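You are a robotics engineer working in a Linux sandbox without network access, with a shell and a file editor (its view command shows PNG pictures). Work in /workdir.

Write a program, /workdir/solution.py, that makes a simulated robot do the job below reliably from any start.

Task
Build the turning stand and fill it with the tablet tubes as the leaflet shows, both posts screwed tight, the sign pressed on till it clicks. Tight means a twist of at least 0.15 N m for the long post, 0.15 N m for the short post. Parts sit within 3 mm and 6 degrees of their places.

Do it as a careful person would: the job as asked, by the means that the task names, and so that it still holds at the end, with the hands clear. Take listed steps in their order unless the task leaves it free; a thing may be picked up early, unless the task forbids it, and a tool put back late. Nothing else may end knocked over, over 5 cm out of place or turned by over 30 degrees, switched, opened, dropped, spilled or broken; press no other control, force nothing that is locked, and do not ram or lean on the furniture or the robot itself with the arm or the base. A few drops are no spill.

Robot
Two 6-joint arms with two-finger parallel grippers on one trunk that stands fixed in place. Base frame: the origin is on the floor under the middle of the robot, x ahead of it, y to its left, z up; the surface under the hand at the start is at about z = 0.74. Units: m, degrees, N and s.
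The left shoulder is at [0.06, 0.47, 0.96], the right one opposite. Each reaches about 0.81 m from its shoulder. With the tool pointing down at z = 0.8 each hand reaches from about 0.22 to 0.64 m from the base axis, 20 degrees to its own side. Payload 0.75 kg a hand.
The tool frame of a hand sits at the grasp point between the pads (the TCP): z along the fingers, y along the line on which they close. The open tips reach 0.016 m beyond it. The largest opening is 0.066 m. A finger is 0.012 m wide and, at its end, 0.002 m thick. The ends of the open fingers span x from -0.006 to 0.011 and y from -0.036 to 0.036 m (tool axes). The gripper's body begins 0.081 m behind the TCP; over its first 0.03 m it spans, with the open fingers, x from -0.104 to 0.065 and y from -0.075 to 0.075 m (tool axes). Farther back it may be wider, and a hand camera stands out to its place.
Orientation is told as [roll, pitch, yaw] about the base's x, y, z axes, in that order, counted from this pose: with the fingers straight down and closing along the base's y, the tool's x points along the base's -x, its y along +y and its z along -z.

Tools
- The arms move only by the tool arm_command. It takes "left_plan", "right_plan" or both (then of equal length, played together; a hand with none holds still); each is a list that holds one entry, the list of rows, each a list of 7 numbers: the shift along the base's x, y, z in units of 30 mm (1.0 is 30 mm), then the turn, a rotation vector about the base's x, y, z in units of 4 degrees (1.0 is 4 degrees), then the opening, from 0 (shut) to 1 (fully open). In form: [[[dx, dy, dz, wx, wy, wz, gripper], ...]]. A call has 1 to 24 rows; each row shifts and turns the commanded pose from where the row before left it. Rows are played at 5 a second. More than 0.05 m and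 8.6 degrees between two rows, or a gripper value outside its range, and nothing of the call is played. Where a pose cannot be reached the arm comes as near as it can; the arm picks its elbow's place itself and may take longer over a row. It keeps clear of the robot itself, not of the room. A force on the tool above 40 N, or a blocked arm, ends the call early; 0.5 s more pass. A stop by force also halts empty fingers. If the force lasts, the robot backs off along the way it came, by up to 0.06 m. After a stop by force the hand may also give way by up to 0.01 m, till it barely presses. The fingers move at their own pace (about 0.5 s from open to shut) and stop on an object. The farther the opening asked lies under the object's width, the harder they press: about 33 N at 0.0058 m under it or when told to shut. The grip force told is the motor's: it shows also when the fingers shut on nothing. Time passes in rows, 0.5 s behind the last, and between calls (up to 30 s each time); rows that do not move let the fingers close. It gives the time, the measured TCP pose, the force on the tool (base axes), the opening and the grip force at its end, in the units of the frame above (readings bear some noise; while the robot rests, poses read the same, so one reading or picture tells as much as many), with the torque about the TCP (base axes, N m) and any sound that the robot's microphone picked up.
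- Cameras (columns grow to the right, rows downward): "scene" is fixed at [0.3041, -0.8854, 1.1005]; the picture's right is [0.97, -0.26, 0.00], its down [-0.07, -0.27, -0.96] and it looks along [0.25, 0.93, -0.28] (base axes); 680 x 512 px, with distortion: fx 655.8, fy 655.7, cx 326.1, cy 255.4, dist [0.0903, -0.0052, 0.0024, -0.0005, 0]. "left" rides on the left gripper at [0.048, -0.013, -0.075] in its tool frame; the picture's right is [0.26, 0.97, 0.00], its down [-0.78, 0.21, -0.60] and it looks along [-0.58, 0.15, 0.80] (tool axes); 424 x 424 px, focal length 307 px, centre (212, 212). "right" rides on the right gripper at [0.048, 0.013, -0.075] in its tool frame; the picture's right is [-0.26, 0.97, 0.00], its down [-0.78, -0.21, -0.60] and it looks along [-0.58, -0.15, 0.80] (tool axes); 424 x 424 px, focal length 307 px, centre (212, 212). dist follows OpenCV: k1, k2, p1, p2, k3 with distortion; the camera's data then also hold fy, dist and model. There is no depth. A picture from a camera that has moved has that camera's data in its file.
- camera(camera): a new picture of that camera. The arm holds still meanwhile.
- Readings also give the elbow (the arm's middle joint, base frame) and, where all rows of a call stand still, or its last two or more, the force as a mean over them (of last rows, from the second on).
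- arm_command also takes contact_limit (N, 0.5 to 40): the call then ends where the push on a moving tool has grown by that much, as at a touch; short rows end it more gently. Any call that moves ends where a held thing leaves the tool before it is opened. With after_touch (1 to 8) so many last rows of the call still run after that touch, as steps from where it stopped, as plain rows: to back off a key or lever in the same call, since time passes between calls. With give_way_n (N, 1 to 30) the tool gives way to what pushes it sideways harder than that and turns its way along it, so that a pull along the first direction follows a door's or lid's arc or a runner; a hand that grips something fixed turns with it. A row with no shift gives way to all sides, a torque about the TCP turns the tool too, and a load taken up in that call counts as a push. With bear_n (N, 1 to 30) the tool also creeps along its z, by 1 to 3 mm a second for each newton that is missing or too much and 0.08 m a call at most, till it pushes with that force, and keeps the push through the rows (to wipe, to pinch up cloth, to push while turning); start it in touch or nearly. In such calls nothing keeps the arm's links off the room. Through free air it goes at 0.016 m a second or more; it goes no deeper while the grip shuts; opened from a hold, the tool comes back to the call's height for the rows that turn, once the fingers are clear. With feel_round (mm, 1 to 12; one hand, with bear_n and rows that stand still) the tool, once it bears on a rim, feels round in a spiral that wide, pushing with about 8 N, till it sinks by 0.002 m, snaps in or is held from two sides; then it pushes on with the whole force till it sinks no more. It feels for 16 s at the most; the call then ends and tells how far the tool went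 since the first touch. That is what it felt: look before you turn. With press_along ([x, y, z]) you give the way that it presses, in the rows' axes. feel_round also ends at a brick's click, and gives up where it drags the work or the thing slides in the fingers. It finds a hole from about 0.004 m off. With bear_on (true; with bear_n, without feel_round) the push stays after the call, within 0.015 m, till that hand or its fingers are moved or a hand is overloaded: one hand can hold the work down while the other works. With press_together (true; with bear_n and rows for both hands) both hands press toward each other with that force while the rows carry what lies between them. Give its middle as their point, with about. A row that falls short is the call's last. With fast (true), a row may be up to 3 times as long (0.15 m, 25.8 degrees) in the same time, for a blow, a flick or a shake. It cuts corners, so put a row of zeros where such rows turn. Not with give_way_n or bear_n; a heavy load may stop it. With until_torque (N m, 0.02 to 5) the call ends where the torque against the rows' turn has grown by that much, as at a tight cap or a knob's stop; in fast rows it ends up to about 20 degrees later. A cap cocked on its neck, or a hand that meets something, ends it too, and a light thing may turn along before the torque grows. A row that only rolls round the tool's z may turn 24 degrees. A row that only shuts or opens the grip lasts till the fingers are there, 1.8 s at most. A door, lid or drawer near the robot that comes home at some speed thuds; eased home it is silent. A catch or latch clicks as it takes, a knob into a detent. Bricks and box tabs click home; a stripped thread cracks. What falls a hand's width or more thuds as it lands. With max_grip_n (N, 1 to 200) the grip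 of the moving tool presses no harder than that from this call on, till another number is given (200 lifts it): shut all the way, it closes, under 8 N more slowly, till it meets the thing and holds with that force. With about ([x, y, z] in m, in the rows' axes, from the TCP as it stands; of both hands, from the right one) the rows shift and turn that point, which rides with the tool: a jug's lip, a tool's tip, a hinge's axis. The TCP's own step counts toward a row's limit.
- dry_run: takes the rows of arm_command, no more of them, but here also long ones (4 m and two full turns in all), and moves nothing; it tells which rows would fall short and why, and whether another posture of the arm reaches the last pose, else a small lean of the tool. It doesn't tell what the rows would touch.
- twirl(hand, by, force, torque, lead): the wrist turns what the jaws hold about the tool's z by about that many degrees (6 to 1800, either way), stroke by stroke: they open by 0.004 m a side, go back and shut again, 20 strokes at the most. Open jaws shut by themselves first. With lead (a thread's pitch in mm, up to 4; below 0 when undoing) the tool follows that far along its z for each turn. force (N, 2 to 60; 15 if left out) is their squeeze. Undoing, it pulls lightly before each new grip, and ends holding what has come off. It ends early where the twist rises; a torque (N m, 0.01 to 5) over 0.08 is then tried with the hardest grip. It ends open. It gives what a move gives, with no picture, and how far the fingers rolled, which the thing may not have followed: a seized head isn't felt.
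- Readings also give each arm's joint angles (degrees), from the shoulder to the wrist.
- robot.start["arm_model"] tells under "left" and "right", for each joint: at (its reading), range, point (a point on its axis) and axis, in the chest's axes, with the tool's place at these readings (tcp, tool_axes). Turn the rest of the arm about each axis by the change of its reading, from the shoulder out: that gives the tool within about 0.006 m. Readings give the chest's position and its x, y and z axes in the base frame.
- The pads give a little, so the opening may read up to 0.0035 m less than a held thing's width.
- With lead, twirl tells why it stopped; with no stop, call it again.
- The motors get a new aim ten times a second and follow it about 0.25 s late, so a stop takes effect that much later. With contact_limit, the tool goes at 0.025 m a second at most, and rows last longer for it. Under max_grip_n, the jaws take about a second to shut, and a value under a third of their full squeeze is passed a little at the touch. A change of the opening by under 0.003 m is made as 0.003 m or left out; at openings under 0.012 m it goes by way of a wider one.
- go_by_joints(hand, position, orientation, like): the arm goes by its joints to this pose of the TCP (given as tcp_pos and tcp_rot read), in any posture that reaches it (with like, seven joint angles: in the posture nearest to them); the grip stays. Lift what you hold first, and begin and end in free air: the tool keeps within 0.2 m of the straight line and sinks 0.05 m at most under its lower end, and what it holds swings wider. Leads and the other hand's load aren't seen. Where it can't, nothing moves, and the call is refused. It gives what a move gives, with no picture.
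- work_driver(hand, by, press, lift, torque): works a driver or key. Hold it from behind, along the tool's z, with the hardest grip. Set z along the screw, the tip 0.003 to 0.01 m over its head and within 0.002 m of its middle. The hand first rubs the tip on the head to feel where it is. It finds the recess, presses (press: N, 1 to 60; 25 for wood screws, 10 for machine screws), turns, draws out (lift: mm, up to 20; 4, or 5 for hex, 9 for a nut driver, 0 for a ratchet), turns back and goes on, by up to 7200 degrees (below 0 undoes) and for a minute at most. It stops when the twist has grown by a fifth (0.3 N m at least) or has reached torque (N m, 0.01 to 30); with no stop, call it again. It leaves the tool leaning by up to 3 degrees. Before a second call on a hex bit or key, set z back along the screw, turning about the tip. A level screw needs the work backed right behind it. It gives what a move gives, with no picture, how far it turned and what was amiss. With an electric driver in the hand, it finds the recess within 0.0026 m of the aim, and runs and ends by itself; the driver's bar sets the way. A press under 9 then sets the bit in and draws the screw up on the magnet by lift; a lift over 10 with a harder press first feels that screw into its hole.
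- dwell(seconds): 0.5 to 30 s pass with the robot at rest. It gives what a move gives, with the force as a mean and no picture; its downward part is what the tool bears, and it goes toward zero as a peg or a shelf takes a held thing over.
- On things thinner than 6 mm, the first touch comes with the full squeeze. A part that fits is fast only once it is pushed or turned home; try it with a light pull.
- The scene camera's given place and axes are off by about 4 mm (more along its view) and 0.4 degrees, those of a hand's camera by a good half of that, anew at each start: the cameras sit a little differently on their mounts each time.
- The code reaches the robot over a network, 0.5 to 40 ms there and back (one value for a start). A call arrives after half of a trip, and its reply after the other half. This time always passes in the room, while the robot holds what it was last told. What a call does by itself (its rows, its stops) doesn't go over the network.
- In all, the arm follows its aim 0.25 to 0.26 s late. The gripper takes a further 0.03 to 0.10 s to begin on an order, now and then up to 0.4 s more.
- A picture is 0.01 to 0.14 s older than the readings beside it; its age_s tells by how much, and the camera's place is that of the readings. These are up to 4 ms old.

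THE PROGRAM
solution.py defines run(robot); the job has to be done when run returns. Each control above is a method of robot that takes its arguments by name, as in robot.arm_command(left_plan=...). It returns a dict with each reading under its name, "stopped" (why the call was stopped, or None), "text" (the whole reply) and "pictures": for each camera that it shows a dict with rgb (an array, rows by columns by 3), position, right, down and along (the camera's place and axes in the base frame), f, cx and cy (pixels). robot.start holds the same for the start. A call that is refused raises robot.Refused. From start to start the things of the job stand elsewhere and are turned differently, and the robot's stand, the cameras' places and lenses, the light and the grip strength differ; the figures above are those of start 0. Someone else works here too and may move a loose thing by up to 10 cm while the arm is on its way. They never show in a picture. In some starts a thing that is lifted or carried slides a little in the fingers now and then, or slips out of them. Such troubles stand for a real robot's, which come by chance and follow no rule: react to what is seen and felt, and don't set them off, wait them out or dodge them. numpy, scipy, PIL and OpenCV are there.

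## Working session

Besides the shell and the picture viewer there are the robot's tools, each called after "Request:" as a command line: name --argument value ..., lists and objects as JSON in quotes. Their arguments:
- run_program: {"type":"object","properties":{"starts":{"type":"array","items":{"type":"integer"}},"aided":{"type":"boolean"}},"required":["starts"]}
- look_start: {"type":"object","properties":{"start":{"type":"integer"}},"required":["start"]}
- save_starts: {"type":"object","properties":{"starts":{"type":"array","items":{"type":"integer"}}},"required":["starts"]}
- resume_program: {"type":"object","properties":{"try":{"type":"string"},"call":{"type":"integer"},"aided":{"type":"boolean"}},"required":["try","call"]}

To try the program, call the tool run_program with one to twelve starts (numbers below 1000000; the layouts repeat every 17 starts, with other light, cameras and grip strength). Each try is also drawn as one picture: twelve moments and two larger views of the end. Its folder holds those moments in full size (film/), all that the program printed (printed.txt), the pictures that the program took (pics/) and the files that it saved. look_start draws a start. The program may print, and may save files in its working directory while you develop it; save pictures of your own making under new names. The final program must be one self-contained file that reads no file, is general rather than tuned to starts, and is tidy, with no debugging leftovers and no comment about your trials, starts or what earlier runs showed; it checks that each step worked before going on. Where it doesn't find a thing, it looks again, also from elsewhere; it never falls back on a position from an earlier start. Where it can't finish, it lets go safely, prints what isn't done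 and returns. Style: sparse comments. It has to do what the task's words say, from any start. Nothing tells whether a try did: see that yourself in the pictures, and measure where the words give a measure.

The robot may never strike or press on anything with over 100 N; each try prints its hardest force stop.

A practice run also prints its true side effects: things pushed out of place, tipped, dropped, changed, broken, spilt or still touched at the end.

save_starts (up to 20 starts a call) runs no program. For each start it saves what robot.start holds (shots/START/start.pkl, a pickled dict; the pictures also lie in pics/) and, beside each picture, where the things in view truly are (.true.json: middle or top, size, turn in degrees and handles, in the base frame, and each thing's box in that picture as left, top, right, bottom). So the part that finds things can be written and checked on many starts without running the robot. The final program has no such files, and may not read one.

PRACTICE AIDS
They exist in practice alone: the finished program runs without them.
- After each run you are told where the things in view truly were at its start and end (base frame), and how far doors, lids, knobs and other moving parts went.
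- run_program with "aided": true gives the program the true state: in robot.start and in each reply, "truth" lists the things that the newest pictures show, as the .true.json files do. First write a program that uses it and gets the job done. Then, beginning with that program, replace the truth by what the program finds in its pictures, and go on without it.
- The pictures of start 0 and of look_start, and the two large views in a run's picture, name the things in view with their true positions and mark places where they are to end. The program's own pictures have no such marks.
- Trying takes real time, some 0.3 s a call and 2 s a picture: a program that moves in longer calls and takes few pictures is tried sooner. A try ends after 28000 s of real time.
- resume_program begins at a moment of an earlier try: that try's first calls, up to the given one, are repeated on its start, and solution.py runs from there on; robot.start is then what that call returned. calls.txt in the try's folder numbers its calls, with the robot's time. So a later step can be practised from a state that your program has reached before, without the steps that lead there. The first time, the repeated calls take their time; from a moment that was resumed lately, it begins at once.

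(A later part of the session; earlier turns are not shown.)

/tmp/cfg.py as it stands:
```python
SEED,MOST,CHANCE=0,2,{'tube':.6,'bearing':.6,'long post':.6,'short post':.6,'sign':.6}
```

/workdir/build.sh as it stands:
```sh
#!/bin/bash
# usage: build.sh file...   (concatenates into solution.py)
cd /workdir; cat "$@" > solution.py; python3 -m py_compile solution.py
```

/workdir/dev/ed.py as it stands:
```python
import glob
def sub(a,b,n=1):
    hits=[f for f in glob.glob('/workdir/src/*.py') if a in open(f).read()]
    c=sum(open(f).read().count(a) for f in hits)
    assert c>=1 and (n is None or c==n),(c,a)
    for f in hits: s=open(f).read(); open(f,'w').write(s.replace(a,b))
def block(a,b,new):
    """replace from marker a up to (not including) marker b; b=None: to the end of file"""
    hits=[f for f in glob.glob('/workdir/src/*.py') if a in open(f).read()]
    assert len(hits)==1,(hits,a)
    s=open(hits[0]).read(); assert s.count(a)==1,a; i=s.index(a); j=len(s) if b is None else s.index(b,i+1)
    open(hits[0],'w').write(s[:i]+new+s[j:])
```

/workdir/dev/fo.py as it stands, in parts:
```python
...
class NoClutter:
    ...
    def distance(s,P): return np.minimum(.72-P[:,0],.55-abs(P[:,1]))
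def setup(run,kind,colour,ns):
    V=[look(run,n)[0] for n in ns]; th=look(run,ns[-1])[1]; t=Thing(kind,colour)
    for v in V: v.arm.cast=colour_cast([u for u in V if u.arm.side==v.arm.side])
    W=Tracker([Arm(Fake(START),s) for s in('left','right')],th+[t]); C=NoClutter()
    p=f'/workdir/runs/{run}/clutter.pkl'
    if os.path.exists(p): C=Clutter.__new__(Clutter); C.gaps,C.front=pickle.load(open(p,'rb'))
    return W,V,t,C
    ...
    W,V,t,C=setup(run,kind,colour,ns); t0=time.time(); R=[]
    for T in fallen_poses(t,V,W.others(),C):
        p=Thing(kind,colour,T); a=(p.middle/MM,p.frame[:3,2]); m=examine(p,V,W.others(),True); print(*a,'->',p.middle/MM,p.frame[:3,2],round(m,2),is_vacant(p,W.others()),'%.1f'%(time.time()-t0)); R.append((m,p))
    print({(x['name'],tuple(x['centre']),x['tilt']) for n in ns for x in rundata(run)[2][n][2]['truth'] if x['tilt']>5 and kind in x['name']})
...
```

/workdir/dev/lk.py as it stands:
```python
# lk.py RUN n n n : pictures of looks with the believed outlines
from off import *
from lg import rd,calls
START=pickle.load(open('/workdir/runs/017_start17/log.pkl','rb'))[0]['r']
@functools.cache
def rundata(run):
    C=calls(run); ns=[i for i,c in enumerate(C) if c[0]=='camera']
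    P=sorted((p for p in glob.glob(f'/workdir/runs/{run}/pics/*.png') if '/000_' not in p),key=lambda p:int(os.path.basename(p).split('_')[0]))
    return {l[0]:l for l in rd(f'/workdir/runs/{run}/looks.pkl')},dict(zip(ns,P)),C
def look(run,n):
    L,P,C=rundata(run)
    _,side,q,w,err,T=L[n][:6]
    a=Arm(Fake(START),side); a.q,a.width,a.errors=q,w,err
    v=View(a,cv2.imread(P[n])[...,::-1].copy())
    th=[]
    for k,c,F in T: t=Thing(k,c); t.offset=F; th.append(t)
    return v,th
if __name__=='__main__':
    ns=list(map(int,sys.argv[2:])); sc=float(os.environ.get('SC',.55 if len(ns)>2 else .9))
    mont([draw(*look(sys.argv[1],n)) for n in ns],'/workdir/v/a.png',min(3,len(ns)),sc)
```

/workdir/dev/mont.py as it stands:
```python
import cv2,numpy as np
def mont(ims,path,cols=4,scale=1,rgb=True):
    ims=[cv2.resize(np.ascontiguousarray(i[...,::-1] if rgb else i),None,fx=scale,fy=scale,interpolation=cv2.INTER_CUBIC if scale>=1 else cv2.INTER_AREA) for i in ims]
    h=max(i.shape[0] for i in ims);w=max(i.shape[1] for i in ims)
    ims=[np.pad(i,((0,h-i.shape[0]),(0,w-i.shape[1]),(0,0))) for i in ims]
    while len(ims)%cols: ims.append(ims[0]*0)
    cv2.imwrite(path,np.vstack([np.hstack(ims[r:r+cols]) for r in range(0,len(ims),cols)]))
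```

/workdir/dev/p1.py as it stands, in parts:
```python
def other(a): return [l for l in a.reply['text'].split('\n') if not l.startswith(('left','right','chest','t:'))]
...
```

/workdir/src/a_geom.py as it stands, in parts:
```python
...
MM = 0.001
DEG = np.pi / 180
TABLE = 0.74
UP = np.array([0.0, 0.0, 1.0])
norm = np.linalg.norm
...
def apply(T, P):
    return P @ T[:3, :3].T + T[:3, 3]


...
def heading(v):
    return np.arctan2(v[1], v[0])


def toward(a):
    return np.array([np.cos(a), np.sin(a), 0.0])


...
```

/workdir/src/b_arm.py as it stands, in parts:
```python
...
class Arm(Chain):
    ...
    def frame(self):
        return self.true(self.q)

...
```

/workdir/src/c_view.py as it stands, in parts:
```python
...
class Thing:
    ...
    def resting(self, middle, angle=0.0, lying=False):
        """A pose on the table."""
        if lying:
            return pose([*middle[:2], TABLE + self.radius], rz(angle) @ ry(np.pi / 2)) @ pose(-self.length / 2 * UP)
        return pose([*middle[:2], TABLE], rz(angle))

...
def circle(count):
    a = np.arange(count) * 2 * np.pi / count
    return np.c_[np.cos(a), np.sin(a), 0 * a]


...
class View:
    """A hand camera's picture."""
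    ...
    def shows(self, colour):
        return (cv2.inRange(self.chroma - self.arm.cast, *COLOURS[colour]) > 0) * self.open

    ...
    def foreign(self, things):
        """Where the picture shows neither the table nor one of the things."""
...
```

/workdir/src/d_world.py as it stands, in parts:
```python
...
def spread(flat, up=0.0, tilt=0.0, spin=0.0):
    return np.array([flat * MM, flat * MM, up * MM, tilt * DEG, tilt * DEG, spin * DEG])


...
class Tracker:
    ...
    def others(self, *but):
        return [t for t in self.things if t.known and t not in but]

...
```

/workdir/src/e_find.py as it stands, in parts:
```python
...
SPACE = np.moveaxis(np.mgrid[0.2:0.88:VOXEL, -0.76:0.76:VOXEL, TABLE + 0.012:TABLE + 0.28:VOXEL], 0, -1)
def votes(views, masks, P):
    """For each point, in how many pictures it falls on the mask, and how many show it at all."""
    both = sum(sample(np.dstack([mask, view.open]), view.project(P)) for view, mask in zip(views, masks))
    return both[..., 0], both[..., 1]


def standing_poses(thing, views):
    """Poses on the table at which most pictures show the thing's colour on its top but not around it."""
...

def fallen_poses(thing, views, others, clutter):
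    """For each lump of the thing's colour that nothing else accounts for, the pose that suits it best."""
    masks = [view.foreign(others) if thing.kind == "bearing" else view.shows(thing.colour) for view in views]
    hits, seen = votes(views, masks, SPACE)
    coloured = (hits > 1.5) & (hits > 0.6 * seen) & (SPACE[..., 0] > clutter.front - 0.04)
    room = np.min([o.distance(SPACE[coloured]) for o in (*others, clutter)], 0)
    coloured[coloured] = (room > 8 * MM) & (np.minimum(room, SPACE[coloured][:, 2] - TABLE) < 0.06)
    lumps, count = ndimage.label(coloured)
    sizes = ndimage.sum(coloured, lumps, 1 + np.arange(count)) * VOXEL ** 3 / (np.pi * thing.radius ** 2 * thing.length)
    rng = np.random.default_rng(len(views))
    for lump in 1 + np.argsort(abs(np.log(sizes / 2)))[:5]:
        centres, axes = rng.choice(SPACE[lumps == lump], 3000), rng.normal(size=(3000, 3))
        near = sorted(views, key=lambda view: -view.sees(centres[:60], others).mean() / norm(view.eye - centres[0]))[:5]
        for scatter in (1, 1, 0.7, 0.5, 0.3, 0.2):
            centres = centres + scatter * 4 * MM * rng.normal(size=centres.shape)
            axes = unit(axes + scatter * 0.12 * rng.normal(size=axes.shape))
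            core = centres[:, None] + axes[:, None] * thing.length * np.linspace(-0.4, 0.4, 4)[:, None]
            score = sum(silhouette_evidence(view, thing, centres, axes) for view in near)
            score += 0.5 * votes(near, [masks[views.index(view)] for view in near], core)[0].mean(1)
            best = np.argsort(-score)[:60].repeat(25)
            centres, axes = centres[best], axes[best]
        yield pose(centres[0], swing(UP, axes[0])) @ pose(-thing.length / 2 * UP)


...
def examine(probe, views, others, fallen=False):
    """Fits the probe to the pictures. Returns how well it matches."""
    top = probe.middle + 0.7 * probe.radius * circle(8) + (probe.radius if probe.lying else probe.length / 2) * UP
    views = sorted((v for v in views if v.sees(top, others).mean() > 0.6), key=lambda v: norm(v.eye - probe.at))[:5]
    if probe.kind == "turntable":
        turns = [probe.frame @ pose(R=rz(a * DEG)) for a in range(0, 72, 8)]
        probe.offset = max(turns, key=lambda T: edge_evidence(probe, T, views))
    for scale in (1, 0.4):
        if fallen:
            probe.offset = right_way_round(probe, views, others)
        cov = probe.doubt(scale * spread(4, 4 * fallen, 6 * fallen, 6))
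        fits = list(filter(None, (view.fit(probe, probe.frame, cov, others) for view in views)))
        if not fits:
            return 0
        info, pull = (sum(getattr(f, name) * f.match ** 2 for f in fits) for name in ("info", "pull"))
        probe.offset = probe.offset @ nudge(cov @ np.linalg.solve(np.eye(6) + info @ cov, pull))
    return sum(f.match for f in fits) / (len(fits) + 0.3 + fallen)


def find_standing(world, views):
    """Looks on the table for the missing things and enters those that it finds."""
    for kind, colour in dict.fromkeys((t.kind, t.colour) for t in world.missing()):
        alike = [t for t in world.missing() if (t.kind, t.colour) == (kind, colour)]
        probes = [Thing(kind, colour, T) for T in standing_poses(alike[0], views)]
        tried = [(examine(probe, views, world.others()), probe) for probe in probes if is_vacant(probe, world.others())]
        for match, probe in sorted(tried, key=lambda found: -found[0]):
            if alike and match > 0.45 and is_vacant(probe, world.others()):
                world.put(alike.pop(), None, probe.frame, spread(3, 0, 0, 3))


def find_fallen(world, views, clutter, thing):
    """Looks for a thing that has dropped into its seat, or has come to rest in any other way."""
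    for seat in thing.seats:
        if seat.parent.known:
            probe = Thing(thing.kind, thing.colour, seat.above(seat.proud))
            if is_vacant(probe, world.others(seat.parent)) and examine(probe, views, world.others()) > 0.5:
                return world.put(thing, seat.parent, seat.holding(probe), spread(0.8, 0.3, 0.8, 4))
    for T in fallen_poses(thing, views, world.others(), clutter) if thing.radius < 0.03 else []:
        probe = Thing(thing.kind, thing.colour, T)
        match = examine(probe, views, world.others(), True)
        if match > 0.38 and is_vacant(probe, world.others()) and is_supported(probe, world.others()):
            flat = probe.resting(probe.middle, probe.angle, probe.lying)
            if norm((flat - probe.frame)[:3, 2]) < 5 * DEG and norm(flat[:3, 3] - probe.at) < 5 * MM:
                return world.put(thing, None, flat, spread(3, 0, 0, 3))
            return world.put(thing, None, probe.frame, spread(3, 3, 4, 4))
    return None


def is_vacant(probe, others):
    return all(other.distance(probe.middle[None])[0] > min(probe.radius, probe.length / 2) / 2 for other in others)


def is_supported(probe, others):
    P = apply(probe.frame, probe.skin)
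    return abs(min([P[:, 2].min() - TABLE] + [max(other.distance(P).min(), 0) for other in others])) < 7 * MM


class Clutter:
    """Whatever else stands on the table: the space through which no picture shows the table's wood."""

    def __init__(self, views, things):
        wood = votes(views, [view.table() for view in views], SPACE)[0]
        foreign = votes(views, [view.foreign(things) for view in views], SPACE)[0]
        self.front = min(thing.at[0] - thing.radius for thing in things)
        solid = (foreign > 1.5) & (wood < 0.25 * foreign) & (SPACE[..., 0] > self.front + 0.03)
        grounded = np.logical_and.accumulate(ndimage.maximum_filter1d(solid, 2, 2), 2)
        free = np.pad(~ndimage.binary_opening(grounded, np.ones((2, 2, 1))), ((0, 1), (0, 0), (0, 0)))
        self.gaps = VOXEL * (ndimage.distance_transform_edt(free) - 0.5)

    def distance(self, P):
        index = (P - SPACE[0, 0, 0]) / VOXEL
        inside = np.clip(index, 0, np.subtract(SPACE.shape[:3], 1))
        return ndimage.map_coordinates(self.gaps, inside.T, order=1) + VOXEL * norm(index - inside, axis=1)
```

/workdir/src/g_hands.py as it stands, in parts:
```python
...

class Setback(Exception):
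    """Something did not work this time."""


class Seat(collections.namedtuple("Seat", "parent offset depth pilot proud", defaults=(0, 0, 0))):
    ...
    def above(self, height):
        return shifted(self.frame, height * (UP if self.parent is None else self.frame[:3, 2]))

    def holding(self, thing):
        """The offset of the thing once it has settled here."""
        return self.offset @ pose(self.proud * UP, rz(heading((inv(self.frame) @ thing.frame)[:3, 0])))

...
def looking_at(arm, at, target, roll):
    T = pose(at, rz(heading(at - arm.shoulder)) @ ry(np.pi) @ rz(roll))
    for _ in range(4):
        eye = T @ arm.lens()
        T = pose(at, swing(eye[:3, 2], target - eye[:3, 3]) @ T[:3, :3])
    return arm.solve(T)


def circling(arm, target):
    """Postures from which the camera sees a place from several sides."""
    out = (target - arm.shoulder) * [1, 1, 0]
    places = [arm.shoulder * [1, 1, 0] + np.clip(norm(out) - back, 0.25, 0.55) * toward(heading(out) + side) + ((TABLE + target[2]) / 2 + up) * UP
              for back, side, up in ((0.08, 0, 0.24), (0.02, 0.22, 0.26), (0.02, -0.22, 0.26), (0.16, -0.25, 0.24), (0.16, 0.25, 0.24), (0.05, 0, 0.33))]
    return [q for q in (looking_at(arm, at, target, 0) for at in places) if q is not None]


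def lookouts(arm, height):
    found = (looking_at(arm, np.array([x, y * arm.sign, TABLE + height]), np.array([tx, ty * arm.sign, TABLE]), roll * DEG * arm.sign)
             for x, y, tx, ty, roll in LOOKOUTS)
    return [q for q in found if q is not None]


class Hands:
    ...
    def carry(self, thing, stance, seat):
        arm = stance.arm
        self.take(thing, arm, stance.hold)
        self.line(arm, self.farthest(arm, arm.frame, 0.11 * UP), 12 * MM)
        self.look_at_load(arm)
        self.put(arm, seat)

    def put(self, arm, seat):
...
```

View /workdir/v/a.png

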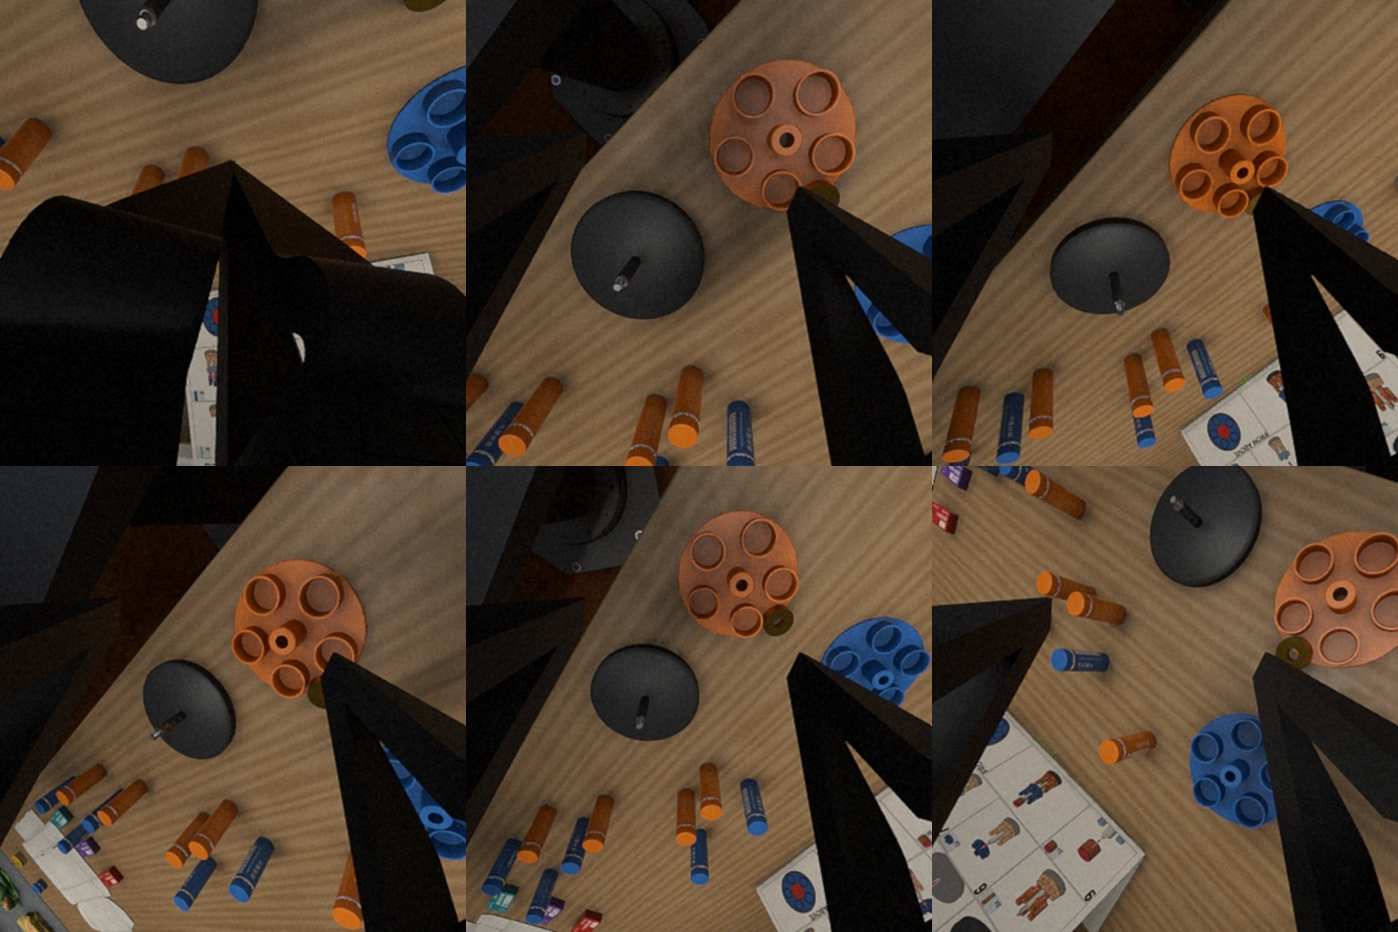

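```bash
cd /workdir/dev; cat > e.py <<'E'
from ed import *
block('def fallen_poses(','    lumps, count','''def fallen_poses(thing, views, masks, others, clutter):
    """For each lump that is on the masks and that nothing else accounts for, the pose of the thing that suits it best."""
    hits, seen = votes(views, masks, SPACE)
    coloured = (hits > 1.5) & (hits > 0.6 * seen) & (SPACE[..., 0] > clutter.front - 0.04)
    P = SPACE[coloured]
    room = np.min([other.distance(P) - 8 * MM * (other.colour == thing.colour) for other in others], 0)
    coloured[coloured] = (room > 0) & (clutter.distance(P) > 8 * MM) & (np.minimum(room, P[:, 2] - TABLE) < 0.06)
''')
block('    for T in fallen_poses(thing','        probe = Thing(thing.kind, thing.colour, T)\n        match','''    # The bearing's side mirrors the room and has no colour of its own.
    masks = [[view.shows(thing.colour) for view in views], [view.foreign(world.others()) for view in views]]
    lumps = (fallen_poses(thing, views, mask, world.others(), clutter) for mask in masks[:1 + (thing.kind == "bearing")])
    for T in itertools.chain(*lumps, standing_poses(thing, views)[:2]):
''')
sub("    for scale in (1, 0.4):\n        if fallen","    for scale in (1, 1, 0.4) if fallen else (1, 0.4):\n        if fallen")
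E
python3 e.py; python3 - <<'E'
s=open('fo.py').read()
s=s.replace("for T in fallen_poses(t,V,W.others(),C):","for T in itertools.chain(*[fallen_poses(t,V,m,W.others(),C) for m in [[v.shows(colour) for v in V],[v.foreign(W.others()) for v in V]][:1+(kind=='bearing')]],standing_poses(t,V)[:2]):")
s=s.replace("; print(*a,'->',p.middle/MM,p.frame[:3,2],round(m,2),is_vacant(p,W.others()),'%.1f'%(time.time()-t0)); R","; m>.25 and print(len(R),*a,'->',p.middle/MM,p.frame[:3,2],round(m,2),is_vacant(p,W.others()),is_supported(p,W.others()),'%.1f'%(time.time()-t0)); R")
open('fo.py','w').write(s)
E
python3 fo.py 023_start25 bearing brass 92 105;python3 fo.py 023_start25 bearing brass 92 115; python3 fo.py 021_start25 bearing brass 78 93;  python3 fo.py 021_start23 tube blue 750 755
```

```text
[93, 97, 99, 101, 103, 105]
6 [ 367.62 -568.76  797.64] [ 0.07 -0.41  0.91] -> [ 367.42 -569.19  798.18] [ 0.03 -0.41  0.91] 0.29 True False 2.1
8 [ 757.18 -137.53  758.47] [-0.72  0.02 -0.70] -> [ 750.43 -136.45  751.98] [-0.74 -0.02 -0.68] 0.28 True True 2.4
{('brass bearing', (0.43, 0.113, 0.75), 16)}
[93, 97, 99, 101, 103, 105, 107, 109, 111, 113, 115]
0 [ 423.24  115.34  751.66] [ 0.19  0.07  0.98] -> [ 428.24  113.04  750.36] [ 0.24 -0.06  0.97] 0.56 True True 0.9
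5 [ 724.74  620.70  768.32] [-0.76  0.07 -0.65] -> [ 727.10  625.77  763.48] [ 0.69 -0.04  0.72] 0.35 True False 2.2
10 [ 431.00  111.00  745.00] [ 0.00  0.00  1.00] -> [ 428.49  113.06  750.15] [ 0.20 -0.08  0.98] 0.52 True True 3.1
{('brass bearing', (0.43, 0.113, 0.75), 16)}
[81, 83, 85, 87, 89, 91, 93]
1 [ 443.13  106.67  757.04] [ 0.17  0.98  0.06] -> [ 442.47  107.10  758.37] [-0.19 -0.98  0.00] 0.46 True True 0.7
6 [ 709.40 -196.94  795.94] [-0.65 -0.01 -0.76] -> [ 712.53 -194.42  788.68] [ 0.62  0.04  0.79] 0.38 True False 2.0
7 [ 442.10  106.85  758.12] [ 0.22  0.98  0.03] -> [ 442.49  107.10  758.36] [-0.19 -0.98  0.00] 0.44 True True 2.3
{('brass bearing', (0.443, 0.108, 0.758), 90)}
[751, 753, 755]
0 [ 331.74 -215.34  755.48] [ 0.64  0.76 -0.07] -> [ 332.49 -215.63  755.23] [-0.66 -0.75 -0.01] 0.51 True True 0.3
3 [726.29 -22.96 787.61] [ 0.92  0.23  0.31] -> [727.18 -23.25 781.93] [ 0.91  0.21  0.36] 0.31 True False 0.8
{('blue tablet tube', (0.329, -0.209, 0.755), 90)}
```

```bash
cd /workdir/dev; cat > e.py <<'E'
from ed import *
block('    for T in itertools.chain(*lumps','def is_vacant','''    probes = [Thing(thing.kind, thing.colour, T) for T in itertools.chain(*lumps, standing_poses(thing, views)[:2])]
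    tried = [(examine(probe, views, world.others(), True) * is_at_rest(probe, world.others(), clutter), probe) for probe in probes]
    match, probe = max(tried, key=lambda found: found[0], default=(0, None))
    if match > 0.4:
        flat = probe.resting(probe.middle, probe.angle, probe.lying)
        if norm((flat - probe.frame)[:3, 2]) < 5 * DEG and norm(flat[:3, 3] - probe.at) < 5 * MM:
            world.put(thing, None, flat, spread(3, 0, 0, 3))
        else:
            world.put(thing, None, probe.frame, spread(3, 3, 4, 4))


''')
sub('''                return world.put(thing, seat.parent, seat.holding(probe), spread(0.8, 0.3, 0.8, 4))
''','''                world.put(thing, seat.parent, seat.holding(probe), spread(0.8, 0.3, 0.8, 4))
                return
''')
block('def is_supported','class Clutter','''def is_at_rest(probe, others, clutter):
    P = apply(probe.frame, probe.skin)
    gap = min([P[:, 2].min() - TABLE] + [max(other.distance(P).min(), 0) for other in others])
    return abs(gap) < 7 * MM and is_vacant(probe, [*others, clutter])


''')
block('def circling','def lookouts','''def circling(arm, target):
    """Postures from which the camera sees a place from several sides."""
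    out = (target - arm.shoulder)[:2]
    for back, side, up, roll in CIRCLING:
        at = arm.shoulder + np.clip(norm(out) - back, 0.28, 0.55) * toward(heading(out) + side * DEG)
        q = looking_at(arm, np.r_[at[:2], (TABLE + target[2]) / 2 + up], target, roll * DEG)
        if q is not None:
            yield q


''')
sub('''

class Setback''','''# Ways to look at one place: how far short of it the hand is, how far round the shoulder, how high, its roll.
CIRCLING = [(0.08, 0, 0.24, 0), (0.02, 13, 0.26, 50), (0.16, 14, 0.24, 20), (0.16, -14, 0.24, -20), (0.02, -13, 0.26, -50),
            (0.05, 0, 0.33, -130)]


class Setback''')
E
python3 e.py; cd ..; echo "SEED,MOST,CHANCE=0,1,{'tube':.6,'bearing':.6,'long post':.6,'short post':.6,'sign':.6}" > /tmp/cfg.py; ./build.sh src/*.py dev/trace.py /tmp/cfg.py dev/drop.py
```

```text
(no output)
```

Request:
run_program --starts '[25,18,24,27]' --aided true

```text
start 25: the program ran to its end; ended at 977 s after 524 calls; force stops 0; side effects: none; picture: runs/025_start25/film.png
truly, at the start (base frame, m): stand foot middle [0.375, -0.08, 0.778], turned 154.0 degrees; brass bearing middle [0.433, 0.347, 0.745], turned -4.0 degrees; orange turntable middle [0.364, 0.122, 0.759], turned -95.0 degrees; orange tablet tube middle [0.407, -0.269, 0.782], turned 40.0 degrees; orange tablet tube middle [0.507, -0.185, 0.782], turned 84.0 degrees; orange tablet tube middle [0.341, -0.343, 0.782], turned 13.0 degrees; orange tablet tube middle [0.504, -0.122, 0.782], turned 67.0 degrees; orange tablet tube middle [0.626, 0.014, 0.782], turned 178.0 degrees; blue turntable middle [0.573, 0.136, 0.759], turned -72.0 degrees; blue tablet tube middle [0.325, -0.452, 0.782], turned 111.0 degrees; blue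 tablet tube middle [0.412, -0.499, 0.782], turned 93.0 degrees; blue tablet tube middle [0.403, -0.335, 0.782], turned -70.0 degrees; blue tablet tube middle [0.576, -0.112, 0.782], turned -93.0 degrees; blue tablet tube middle [0.579, -0.252, 0.782], turned -25.0 degrees; long post middle [0.582, 0.268, 0.809], turned -115.0 degrees; short post middle [0.35, 0.347, 0.784], turned -60.0 degrees
truly, at the end (base frame, m): stand foot middle [0.349, -0.049, 0.778], turned 156.0 degrees; orange turntable middle [0.349, -0.049, 0.786], turned -113.0 degrees; orange tablet tube middle [0.307, -0.032, 0.816], turned 147.0 degrees; orange tablet tube middle [0.566, 0.03, 0.755], turned -136.0 degrees; orange tablet tube middle [0.371, -0.089, 0.814], turned 48.0 degrees; orange tablet tube middle [0.319, -0.084, 0.814], turned -77.0 degrees; orange tablet tube middle [0.626, 0.014, 0.782], turned 178.0 degrees; blue turntable middle [0.573, 0.136, 0.759], turned -72.0 degrees; blue tablet tube middle [0.325, -0.452, 0.782], turned 111.0 degrees; blue tablet tube middle [0.412, -0.499, 0.782], turned 93.0 degrees; blue tablet tube middle [0.403, -0.335, 0.782], turned -70.0 degrees; blue tablet tube middle [0.576, -0.112, 0.782], turned -93.0 degrees; blue tablet tube middle [0.579, -0.252, 0.782], turned -25.0 degrees; long post middle [0.349, -0.049, 0.875], turned -170.0 degrees; short post middle [0.35, 0.347, 0.784], turned -60.0 degrees; round offer sign middle [0.727, 0.301, 0.762], turned -115.0 degrees
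Setback: the brass bearing slipped out
Setback: the orange turntable is not where it was
Setback: the orange tube slipped out
Setback: the orange tube slipped out
Setback: the right arm was stopped: out of reach
Setback: the orange tube slipped out
Setback: the orange tube slipped out

start 18: the program ran to its end; ended at 411 s after 165 calls; force stops 0; side effects: none; picture: runs/025_start18/film.png
truly, at the start (base frame, m): stand foot middle [0.409, -0.106, 0.778], turned 97.0 degrees; brass bearing middle [0.635, 0.362, 0.745], turned 178.0 degrees; orange turntable middle [0.32, 0.161, 0.759], turned -87.0 degrees; orange tablet tube middle [0.35, -0.232, 0.782], turned 117.0 degrees; orange tablet tube middle [0.451, -0.482, 0.782], turned -180.0 degrees; orange tablet tube middle [0.264, -0.262, 0.782], turned 162.0 degrees; orange tablet tube middle [0.565, -0.217, 0.782], turned -171.0 degrees; orange tablet tube middle [0.286, -0.32, 0.782], turned -12.0 degrees; blue turntable middle [0.535, 0.108, 0.759], turned -25.0 degrees; blue tablet tube middle [0.347, -0.425, 0.782], turned 75.0 degrees; blue tablet tube middle [0.43, -0.345, 0.782], turned 122.0 degrees; blue tablet tube middle [0.426, -0.267, 0.782], turned 60.0 degrees; blue tablet tube middle [0.355, -0.376, 0.782], turned 1.0 degrees; blue tablet tube middle [0.548, -0.11, 0.782], turned -149.0 degrees; long post middle [0.464, 0.335, 0.809], turned -109.0 degrees; short post middle [0.273, 0.368, 0.784], turned -34.0 degrees
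truly, at the end (base frame, m): stand foot middle [0.343, -0.061, 0.778], turned 100.0 degrees; brass bearing middle [0.344, -0.061, 0.805], turned 129.0 degrees; orange turntable middle [0.32, 0.161, 0.759], turned -87.0 degrees; orange tablet tube middle [0.35, -0.232, 0.782], turned 117.0 degrees; orange tablet tube middle [0.451, -0.482, 0.782], turned -180.0 degrees; orange tablet tube middle [0.264, -0.262, 0.782], turned 162.0 degrees; orange tablet tube middle [0.565, -0.217, 0.782], turned -171.0 degrees; orange tablet tube middle [0.286, -0.32, 0.782], turned -12.0 degrees; blue turntable middle [0.531, 0.157, 0.759], turned -18.0 degrees; blue tablet tube middle [0.347, -0.425, 0.782], turned 75.0 degrees; blue tablet tube middle [0.43, -0.345, 0.782], turned 122.0 degrees; blue tablet tube middle [0.426, -0.267, 0.782], turned 60.0 degrees; blue tablet tube middle [0.355, -0.376, 0.782], turned 1.0 degrees; blue tablet tube middle [0.548, -0.11, 0.782], turned -149.0 degrees; long post middle [0.464, 0.335, 0.809], turned -109.0 degrees; short post middle [0.273, 0.368, 0.784], turned -34.0 degrees
Setback: the brass bearing slipped out

start 24: the program ran to its end; ended at 795 s after 441 calls; force stops 0; side effects: spin orange on the floor; picture: runs/025_start24/film.png
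truly, at the start (base frame, m): stand foot middle [0.425, 0.051, 0.778], turned -9.0 degrees; brass bearing middle [0.305, 0.436, 0.745], turned 84.0 degrees; orange turntable middle [0.425, 0.225, 0.759], turned -86.0 degrees; orange tablet tube middle [0.555, 0.005, 0.782], turned 172.0 degrees; orange tablet tube middle [0.295, -0.386, 0.782], turned 6.0 degrees; orange tablet tube middle [0.487, -0.361, 0.782], turned 134.0 degrees; orange tablet tube middle [0.397, -0.276, 0.782], turned -150.0 degrees; orange tablet tube middle [0.555, -0.398, 0.782], turned -40.0 degrees; blue turntable middle [0.629, 0.149, 0.759], turned 151.0 degrees; blue tablet tube middle [0.301, -0.07, 0.782], turned -176.0 degrees; blue tablet tube middle [0.448, -0.093, 0.782], turned -82.0 degrees; blue tablet tube middle [0.37, -0.221, 0.782], turned 110.0 degrees; blue tablet tube middle [0.543, -0.073, 0.782], turned 91.0 degrees; blue tablet tube middle [0.366, -0.091, 0.782], turned 103.0 degrees; long post middle [0.627, 0.278, 0.809], turned -93.0 degrees; short post middle [0.559, 0.369, 0.784], turned -117.0 degrees
truly, at the end (base frame, m): stand foot middle [0.342, 0.074, 0.778], turned -9.0 degrees; orange turntable middle [0.342, 0.074, 0.787], turned -115.0 degrees; orange tablet tube middle [0.555, 0.005, 0.782], turned 172.0 degrees; orange tablet tube middle [0.364, 0.035, 0.815], turned 158.0 degrees; orange tablet tube middle [0.487, -0.361, 0.782], turned 134.0 degrees; orange tablet tube middle [0.555, -0.398, 0.782], turned -40.0 degrees; blue turntable middle [0.629, 0.149, 0.759], turned 151.0 degrees; blue tablet tube middle [0.301, -0.07, 0.782], turned -176.0 degrees; blue tablet tube middle [0.448, -0.093, 0.782], turned -82.0 degrees; blue tablet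 tube middle [0.37, -0.221, 0.782], turned 110.0 degrees; blue tablet tube middle [0.543, -0.073, 0.782], turned 91.0 degrees; blue tablet tube middle [0.366, -0.091, 0.782], turned 103.0 degrees; long post middle [0.342, 0.074, 0.876], turned 171.0 degrees; short post middle [0.559, 0.369, 0.784], turned -117.0 degrees; round offer sign middle [0.46, 0.346, 0.762], turned 102.0 degrees; small lutein bottle middle [0.444, 0.57, 0.782], turned -125.0 degrees
Setback: the black foot is not where it was
Setback: the brass bearing slipped out
Setback: the left arm was stopped: out of reach
Setback: the orange tube slipped out
Setback: the orange tube slipped out
Setback: the orange tube slipped out

start 27: the program ran to its end; ended at 1175 s after 644 calls; force stops 0; side effects: spin orange is still touched; picture: runs/025_start27/film.png
truly, at the start (base frame, m): stand foot middle [0.376, 0.036, 0.778], turned -177.0 degrees; brass bearing middle [0.328, 0.396, 0.745], turned -8.0 degrees; orange turntable middle [0.403, 0.278, 0.759], turned -96.0 degrees; orange tablet tube middle [0.471, -0.382, 0.782], turned 112.0 degrees; orange tablet tube middle [0.621, -0.156, 0.782], turned 21.0 degrees; orange tablet tube middle [0.36, -0.268, 0.782], turned -22.0 degrees; orange tablet tube middle [0.452, -0.088, 0.782], turned -33.0 degrees; orange tablet tube middle [0.303, -0.364, 0.782], turned -72.0 degrees; blue turntable middle [0.609, 0.214, 0.759], turned -170.0 degrees; blue tablet tube middle [0.352, -0.157, 0.782], turned -65.0 degrees; blue tablet tube middle [0.556, 0.045, 0.782], turned -121.0 degrees; blue tablet tube middle [0.599, -0.036, 0.782], turned -8.0 degrees; blue tablet tube middle [0.391, -0.082, 0.782], turned 177.0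 degrees; blue tablet tube middle [0.519, -0.088, 0.782], turned -178.0 degrees; long post middle [0.555, 0.351, 0.809], turned -70.0 degrees; short post middle [0.733, 0.347, 0.784], turned -69.0 degrees
truly, at the end (base frame, m): stand foot middle [0.354, 0.066, 0.778], turned -175.0 degrees; orange turntable middle [0.353, 0.066, 0.787], turned 85.0 degrees; orange tablet tube middle [0.319, 0.096, 0.815], turned -46.0 degrees; orange tablet tube middle [0.314, 0.043, 0.815], turned 36.0 degrees; orange tablet tube middle [0.075, -0.083, 0.154], turned -32.0 degrees; orange tablet tube middle [0.398, 0.063, 0.815], turned 82.0 degrees; orange tablet tube middle [0.37, 0.108, 0.815], turned -61.0 degrees; blue turntable middle [0.609, 0.214, 0.759], turned -170.0 degrees; blue tablet tube middle [0.347, -0.162, 0.782], turned -69.0 degrees; blue tablet tube middle [0.556, 0.045, 0.782], turned -121.0 degrees; blue tablet tube middle [0.599, -0.036, 0.782], turned -8.0 degrees; blue tablet tube middle [0.474, -0.284, 0.782], turned -173.0 degrees; blue tablet tube middle [0.519, -0.088, 0.782], turned -178.0 degrees; long post middle [0.354, 0.066, 0.876], turned -98.0 degrees; short post middle [0.733, 0.347, 0.784], turned -69.0 degrees; round offer sign middle [0.509, 0.47, 0.762], turned -28.0 degrees
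Setback: the brass bearing slipped out
Setback: the orange tube slipped out
Setback: the orange tube slipped out
Setback: the orange tube slipped out
Setback: the blue tube slipped out
Setback: the orange tube is not where it was
```

```bash
cd /workdir/dev; cat > ev.sh <<'E'
#!/bin/bash
for r in "$@"; do echo == $(basename $r); grep -h "SETBACK\|found\|DROP\|LOST\|carry.*None\|END\|Trace${X:+\\|$X}" $r/log.txt | grep -v 'slipped out' | sed -e 's/  */ /g; s/orange/o/g; s/array//; s/^ *[0-9]* #/#/; s/brass //; s/white //; s/black //' | cut -c1-150; done
E
chmod +x ev.sh; ./ev.sh ../runs/025*
```

```text
== 025_start18
#80 DROP bearing [347.9 -67.0 95.8] v 0.00
#92 found bearing [645.2 -9.5 753.7] pitch 36 angle 3 None (([301.2, 51.5, -51.3]), 16)
#92 carry blue turntable left tilt 10 cost 0.3 ->None [ 527.1 160.0 740.0]
#165 SETBACK the bearing is nowhere to be seen
#165 LOST [('bearing', [0.344, -0.061, 0.805], 16)]
#165 END cpu 112
== 025_start24
#48 SETBACK the foot is not where it was
#58 found foot [ 338.3 70.1 747.2] pitch 0 angle 0 None (([-3.7, -1.9, 0.2]), 0)
#67 DROP bearing [ 309.4 432.5 118.2] v 0.00
#77 found bearing [ 294.1 466.2 745.0] pitch 0 angle 0 None (([-3.9, -1.8, 0.0]), 0)
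#149 DROP long post [ 338.5 67.3 85.0] v 0.01
#149 SETBACK the left arm was stopped: out of reach
#290 DROP o tube3 [ 301.8 -365.9 113.9] v 0.05
#304 found o tube3 [ 364.0 -403.9 754.2] pitch 90 angle -13 None (([-4.0, -0.9, -0.8]), 90)
#304 carry o tube3 right tilt 65 cost 1.5 ->None [ 341.1 -340.0 740.0]
#322 found o tube3 [ 357.5 -413.8 754.2] pitch 90 angle -12 None (([-3.5, -1.8, -0.8]), 90)
#322 carry o tube3 right tilt 65 cost 0.7 ->None [ 341.1 -340.0 740.0]
#384 DROP o tube4 [ 290.5 26.5 130.8] v 0.01
#441 SETBACK the o tube is nowhere to be seen
#441 LOST [('o tablet tube', [0.493, 0.09, 0.015], 90)]
#441 END cpu 122
== 025_start25
#75 DROP bearing [340.7 -45.4 168.2] v 0.02
#87 found bearing [345.7 -48.6 763.0] pitch 0 angle -0 foot (([ -5.3, -24.6, 0.0]), 0)
#92 SETBACK the o turntable is not where it was
#102 found o turntable [ 427.5 174.4 741.6] pitch 0 angle 36 None (([-2.5, -0.6, -0.5]), 0)
#277 DROP o tube3 [371.4 -81.5 67.3] v 0.01
#289 found o tube3 [493.7 -92.3 754.2] pitch 90 angle 60 None (([-2.3, 0.7, -0.8]), 90)
#289 carry o tube3 right tilt 90 cost 3.8 ->None [ 549.7 -349.9 754.2]
#310 carry o tube3 right tilt 65 cost 3.0 ->None [ 560.1 -400.0 740.0]
#370 DROP o tube5 [ 516.1 -118.4 117.1] v 0.00
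#380 found o tube5 [321.2 -51.2 782.5] pitch 0 angle 0 None (([-48.8, 38.8, -31.5]), 2)
#394 DROP o tube6 [308.0 -27.4 60.3] v 0.00
#394 SETBACK the right arm was stopped: out of reach
#407 found o tube5 [304.0 -32.6 814.2] pitch 1 angle 14 o turntable (([-2.0, 0.4, -0.8]), 2)
#411 found o tube6 [ 439.1 -148.9 754.2] pitch 90 angle -163 None (([-0.9, -0.9, -0.8]), 90)
#411 carry o tube6 right tilt 45 cost 2.8 ->None [ 420.1 -220.0 740.0]
#473 DROP o tube7 [401.4 -44.6 130.6] v 0.01
#524 SETBACK the o tube is nowhere to be seen
#524 LOST [('o tablet tube', [0.566, 0.03, 0.755], 90)]
#524 END cpu 127
== 025_start27
#73 DROP bearing [ 360.1 67.5 91.1] v 0.00
#83 found bearing [ 357.2 70.3 763.0] pitch 0 angle 0 foot (([ 4.2, 4.3, 0.0]), 0)
#234 DROP o tube7 [417.5 -52.2 126.7] v 0.08
#244 found o tube7 [ 405.5 -108.8 754.2] pitch 90 angle -140 None (([ 3.5, 4.2, -0.8]), 90)
#244 carry o tube7 right tilt 90 cost 4.1 ->None [ 502.9 -176.5 754.2]
#264 carry o tube7 right tilt -90 cost 0.7 ->None [ 524.1 -198.5 754.2]
#284 carry o tube7 right tilt 65 cost 4.4 ->None [ 479.1 -180.0 740.0]
#319 DROP o tube3 [ 324.4 29.9 105.6] v 0.02
#331 found o tube3 [ 605.9 -137.2 782.5] pitch 0 angle 0 None (([-15.1, 18.8, 0.5]), 0)
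#348 DROP o tube5 [ 317.3 23.3 133.5] v 0.00
#362 found o tube5 [374.6 -56.5 754.2] pitch 90 angle -109 None (([ 4.6, 4.5, 0.2]), 90)
#362 carry blue tube9 right tilt 0 cost 0.1 ->None [ 399.1 -260.0 740.0]
#374 DROP blue tube9 [ 416.9 -160.9 111.4] v 0.15
#384 found blue tube9 [ 426.3 -152.5 754.2] pitch 90 angle -66 None (([ 5.3, 4.5, -0.8]), 90)
#384 carry o tube5 right tilt 65 cost 4.6 ->None [419.1 -60.0 740.0]
#406 carry blue tube9 right tilt 90 cost 4.1 ->None [ 425.1 -280.4 754.2]
#428 carry blue tube9 right tilt 65 cost 3.0 ->None [ 479.1 -280.0 740.0]
#596 SETBACK the o tube is not where it was
#644 SETBACK the o tube is nowhere to be seen
#644 LOST [('o tablet tube', [0.075, -0.083, 0.154], 90)]
#644 END cpu 128
```

```bash
cd /workdir/dev; cat > fs.py <<'E'
from fo import *
import off
def stand(run,kind,colour,a,b):
    L=rundata(run)[0]; ns=[n for n in L if a<=n<=b]; W,V,t,C=setup(run,kind,colour,ns); print(run,ns)
    f=View.fit
    for T in standing_poses(t,V):
        p=Thing(kind,colour,T)
        if is_vacant(p,W.others()):
            R=[]
            def g(s,*a): r=f(s,*a); R.append(r and '%.2f/%d'%(r.match,r.count)); return r
            View.fit=g; m=examine(p,V,W.others()); View.fit=f
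            P=apply(p.frame,p.skin)
            print(' ',p.middle/MM,round(m,2),R[len(R)//2:],'overlap %.1f'%(min(o.distance(P).min() for o in W.others())/MM))
if __name__=='__main__':
    stand('025_start25','tube','orange',375,380); stand('025_start27','tube','orange',324,331)
E
python3 fs.py; python3 fo.py 025_start18 bearing brass 85 92; python3 fo.py 025_start25 tube orange 476 500
```

```text
025_start25 [376, 378, 380]
  [ 262.71 -161.24  782.50] 0.22 ['0.29/83'] overlap 55.8
  [329.13 -95.85 782.50] 0.38 ['0.14/37', '0.73/39'] overlap -3.4
  [ 277.12 -178.75  782.50] 0.18 ['0.23/85'] overlap 62.6
  [321.22 -51.23 782.50] 0.51 ['0.66/15'] overlap -2.6
025_start27 [327, 329, 331]
  [ 469.63 -358.65  782.50] 0.4 ['0.41/32', '0.50/30'] overlap -8.2
  [ 605.88 -137.18  782.50] 0.46 ['0.60/19'] overlap -4.6
  [ 224.78 -306.54  782.50] 0.1 ['0.13/38'] overlap 119.7
  [ 258.67 -302.95  782.50] 0.1 ['0.14/38'] overlap 86.2
[88, 90, 92]
[479, 481, 483, 485, 487, 489, 491, 493, 495, 497, 499]Traceback (most recent call last):
  File "/workdir/dev/fo.py", line 17, in <module>
    p=Thing(kind,colour,T); a=(p.middle/MM,p.frame[:3,2]); m=examine(p,V,W.others(),True); m>.25 and print(len(R),*a,'->',p.middle/MM,p.frame[:3,2],round(m,2),is_vacant(p,W.others()),is_supported(p,W.others()),'%.1f'%(time.time()-t0)); R.append((m,p))
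                                                                                                                                                                                       ^^^^^^^^^^^^
NameError: name 'is_supported' is not defined
Traceback (most recent call last):
  File "/workdir/dev/fo.py", line 17, in <module>
    p=Thing(kind,colour,T); a=(p.middle/MM,p.frame[:3,2]); m=examine(p,V,W.others(),True); m>.25 and print(len(R),*a,'->',p.middle/MM,p.frame[:3,2],round(m,2),is_vacant(p,W.others()),is_supported(p,W.others()),'%.1f'%(time.time()-t0)); R.append((m,p))
                                                                                                                                                                                       ^^^^^^^^^^^^
NameError: name 'is_supported' is not defined
```

View /workdir/v/a.png

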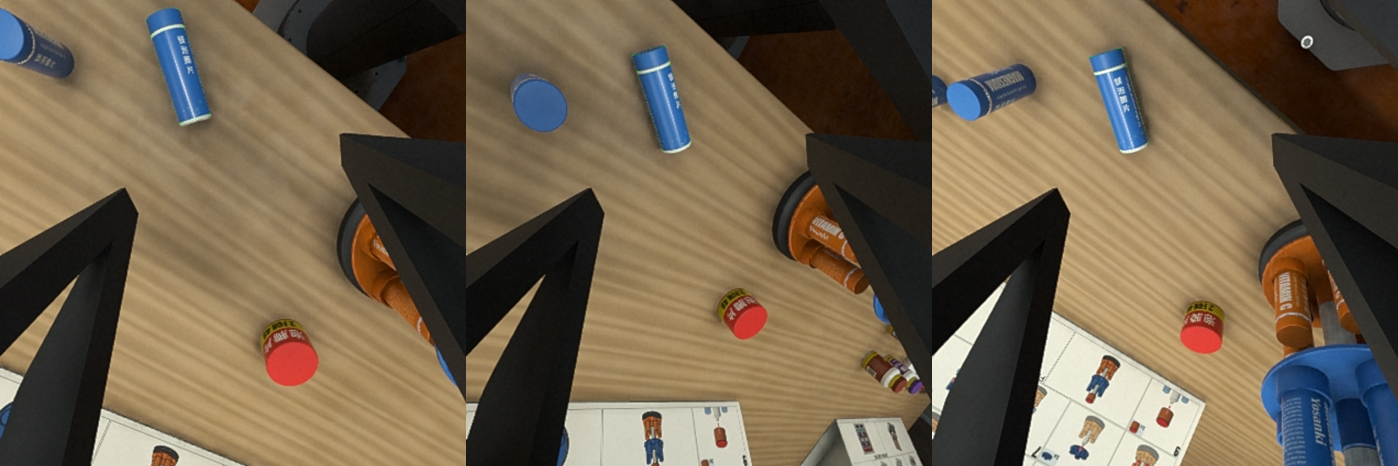

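```bash
cd /workdir/dev; cat > e.py <<'E'
from ed import *
sub('''    return sum(f.match for f in fits) / (len(fits) + 0.3 + fallen)
''','''    weights = np.minimum([f.count / 40 for f in fits], 1)
    return weights @ [f.match for f in fits] / (weights.sum() + 0.8 + 0.5 * fallen)
''')
block('def is_vacant','class Clutter','''def is_vacant(probe, others):
    core = apply(probe.frame, np.vstack([r * probe.radius * circle(8) + z * probe.length * UP
                                         for r in (0.55, 0.75) for z in np.linspace(0.1, 0.9, 9)]))
    return all((other.distance(core) < 0).mean() < 0.04 for other in others)


def is_at_rest(probe, others, clutter):
    P = np.vstack([apply(probe.frame, probe.skin), probe.middle])
    gap = min([P[:, 2].min() - TABLE] + [max(other.distance(P).min(), 0) for other in others])
    return abs(gap) < 7 * MM and is_vacant(probe, [*others, clutter])


''')
sub('''    probes = [Thing(thing.kind, thing.colour, T) for T in itertools.chain(*lumps, standing_poses(thing, views)[:2])]
''','''    stuck = [seat.above(h) for seat in seats if seat.pilot for h in np.arange(seat.depth, 0, -10 * MM)]
    probes = [Thing(thing.kind, thing.colour, T) for T in itertools.chain(*lumps, standing_poses(thing, views)[:2], stuck)]
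''')
block('    for seat in thing.seats:\n        if seat.parent.known','    # The bearing','''    seats = [seat for seat in thing.seats if seat.parent.known]
    for seat in seats:
        probe = Thing(thing.kind, thing.colour, seat.above(seat.proud))
        if is_vacant(probe, world.others(seat.parent)) and examine(probe, views, world.others()) > 0.48:
            world.put(thing, seat.parent, seat.holding(probe), spread(0.8, 0.3, 0.8, 4))
            return
''')
sub("if alike and match > 0.45 and","if alike and match > 0.42 and")
E
python3 e.py; sed -i 's/is_vacant(p,W.others()),is_supported(p,W.others())/is_at_rest(p,W.others(),C)/; s/standing_poses(t,V)\[:2\])/standing_poses(t,V)[:2],[shifted(W.others()[0].frame,(.018+h)*UP) for h in np.arange(.047,0,-.01) if kind=="bearing"])/' fo.py; python3 fs.py; python3 fo.py 025_start18 bearing brass 85 92; python3 fo.py 025_start18 bearing brass 120 140; python3 fo.py 025_start25 tube orange 476 500
```

```text
025_start25 [376, 378, 380]
  [ 262.71 -161.24  782.50] 0.16 ['0.29/83'] overlap 55.8
  [ 277.12 -178.75  782.50] 0.13 ['0.23/85'] overlap 62.6
025_start27 [327, 329, 331]
  [ 224.78 -306.54  782.50] 0.07 ['0.13/38'] overlap 119.7
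  [ 258.67 -302.95  782.50] 0.07 ['0.14/38'] overlap 86.2
[88, 90, 92]
0 [343.91 -59.38 804.76] [ 0.26  0.08  0.96] -> [344.00 -59.57 805.11] [ 0.27  0.08  0.96] 0.6 True 0.5
2 [654.81  -9.36 754.41] [ 0.58 -0.11  0.81] -> [645.18  -9.53 753.66] [ 0.58 -0.05  0.81] 0.39 True 1.1
6 [342.93 -60.12 810.00] [ 0.00  0.00  1.00] -> [344.00 -59.56 805.12] [ 0.27  0.08  0.96] 0.61 True 1.4
7 [342.93 -60.12 800.00] [ 0.00  0.00  1.00] -> [344.01 -59.54 805.10] [ 0.27  0.08  0.96] 0.61 True 1.5
8 [342.93 -60.12 790.00] [ 0.00  0.00  1.00] -> [344.02 -59.52 805.12] [ 0.26  0.07  0.96] 0.61 True 1.6
9 [342.93 -60.12 780.00] [ 0.00  0.00  1.00] -> [344.00 -59.56 805.11] [ 0.27  0.08  0.96] 0.61 True 1.8
10 [342.93 -60.12 770.00] [ 0.00  0.00  1.00] -> [344.03 -59.55 805.01] [ 0.27  0.08  0.96] 0.61 True 1.9
{('brass bearing', (0.344, -0.061, 0.805), 16)}
[120, 122, 124, 126, 128, 130, 132, 134, 136, 138, 140]
0 [ 493.26  505.54  744.81] [ 0.01  0.48  0.88] -> [ 495.15  505.40  744.33] [ 0.08  0.45  0.89] 0.31 False 1.1
1 [347.13 -57.38 790.95] [ 0.11 -0.17  0.98] -> [343.82 -57.79 803.27] [ 0.02 -0.31  0.95] 0.48 True 1.3
2 [341.72 -55.93 797.68] [ 0.13  0.37 -0.92] -> [343.88 -58.00 803.97] [ 0.02 -0.34  0.94] 0.46 True 1.5
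12 [343.14 -60.20 810.00] [ 0.00  0.00  1.00] -> [343.93 -59.77 806.05] [ 0.26  0.08  0.96] 0.51 True 4.2
13 [343.14 -60.20 800.00] [ 0.00  0.00  1.00] -> [344.18 -59.21 804.77] [ 0.10 -0.01  0.99] 0.42 True 4.3
14 [343.14 -60.20 790.00] [ 0.00  0.00  1.00] -> [343.90 -59.70 805.82] [ 0.27  0.08  0.96] 0.52 True 4.3
15 [343.14 -60.20 780.00] [ 0.00  0.00  1.00] -> [343.88 -59.64 805.61] [ 0.27  0.08  0.96] 0.51 True 4.4
16 [343.14 -60.20 770.00] [ 0.00  0.00  1.00] -> [343.60 -58.53 804.01] [ 0.30 -0.00  0.95] 0.57 True 4.5
{('brass bearing', (0.344, -0.061, 0.805), 16)}
[479, 481, 483, 485, 487, 489, 491, 493, 495, 497, 499]
{('orange tablet tube', (0.566, 0.03, 0.755), 90)}
```

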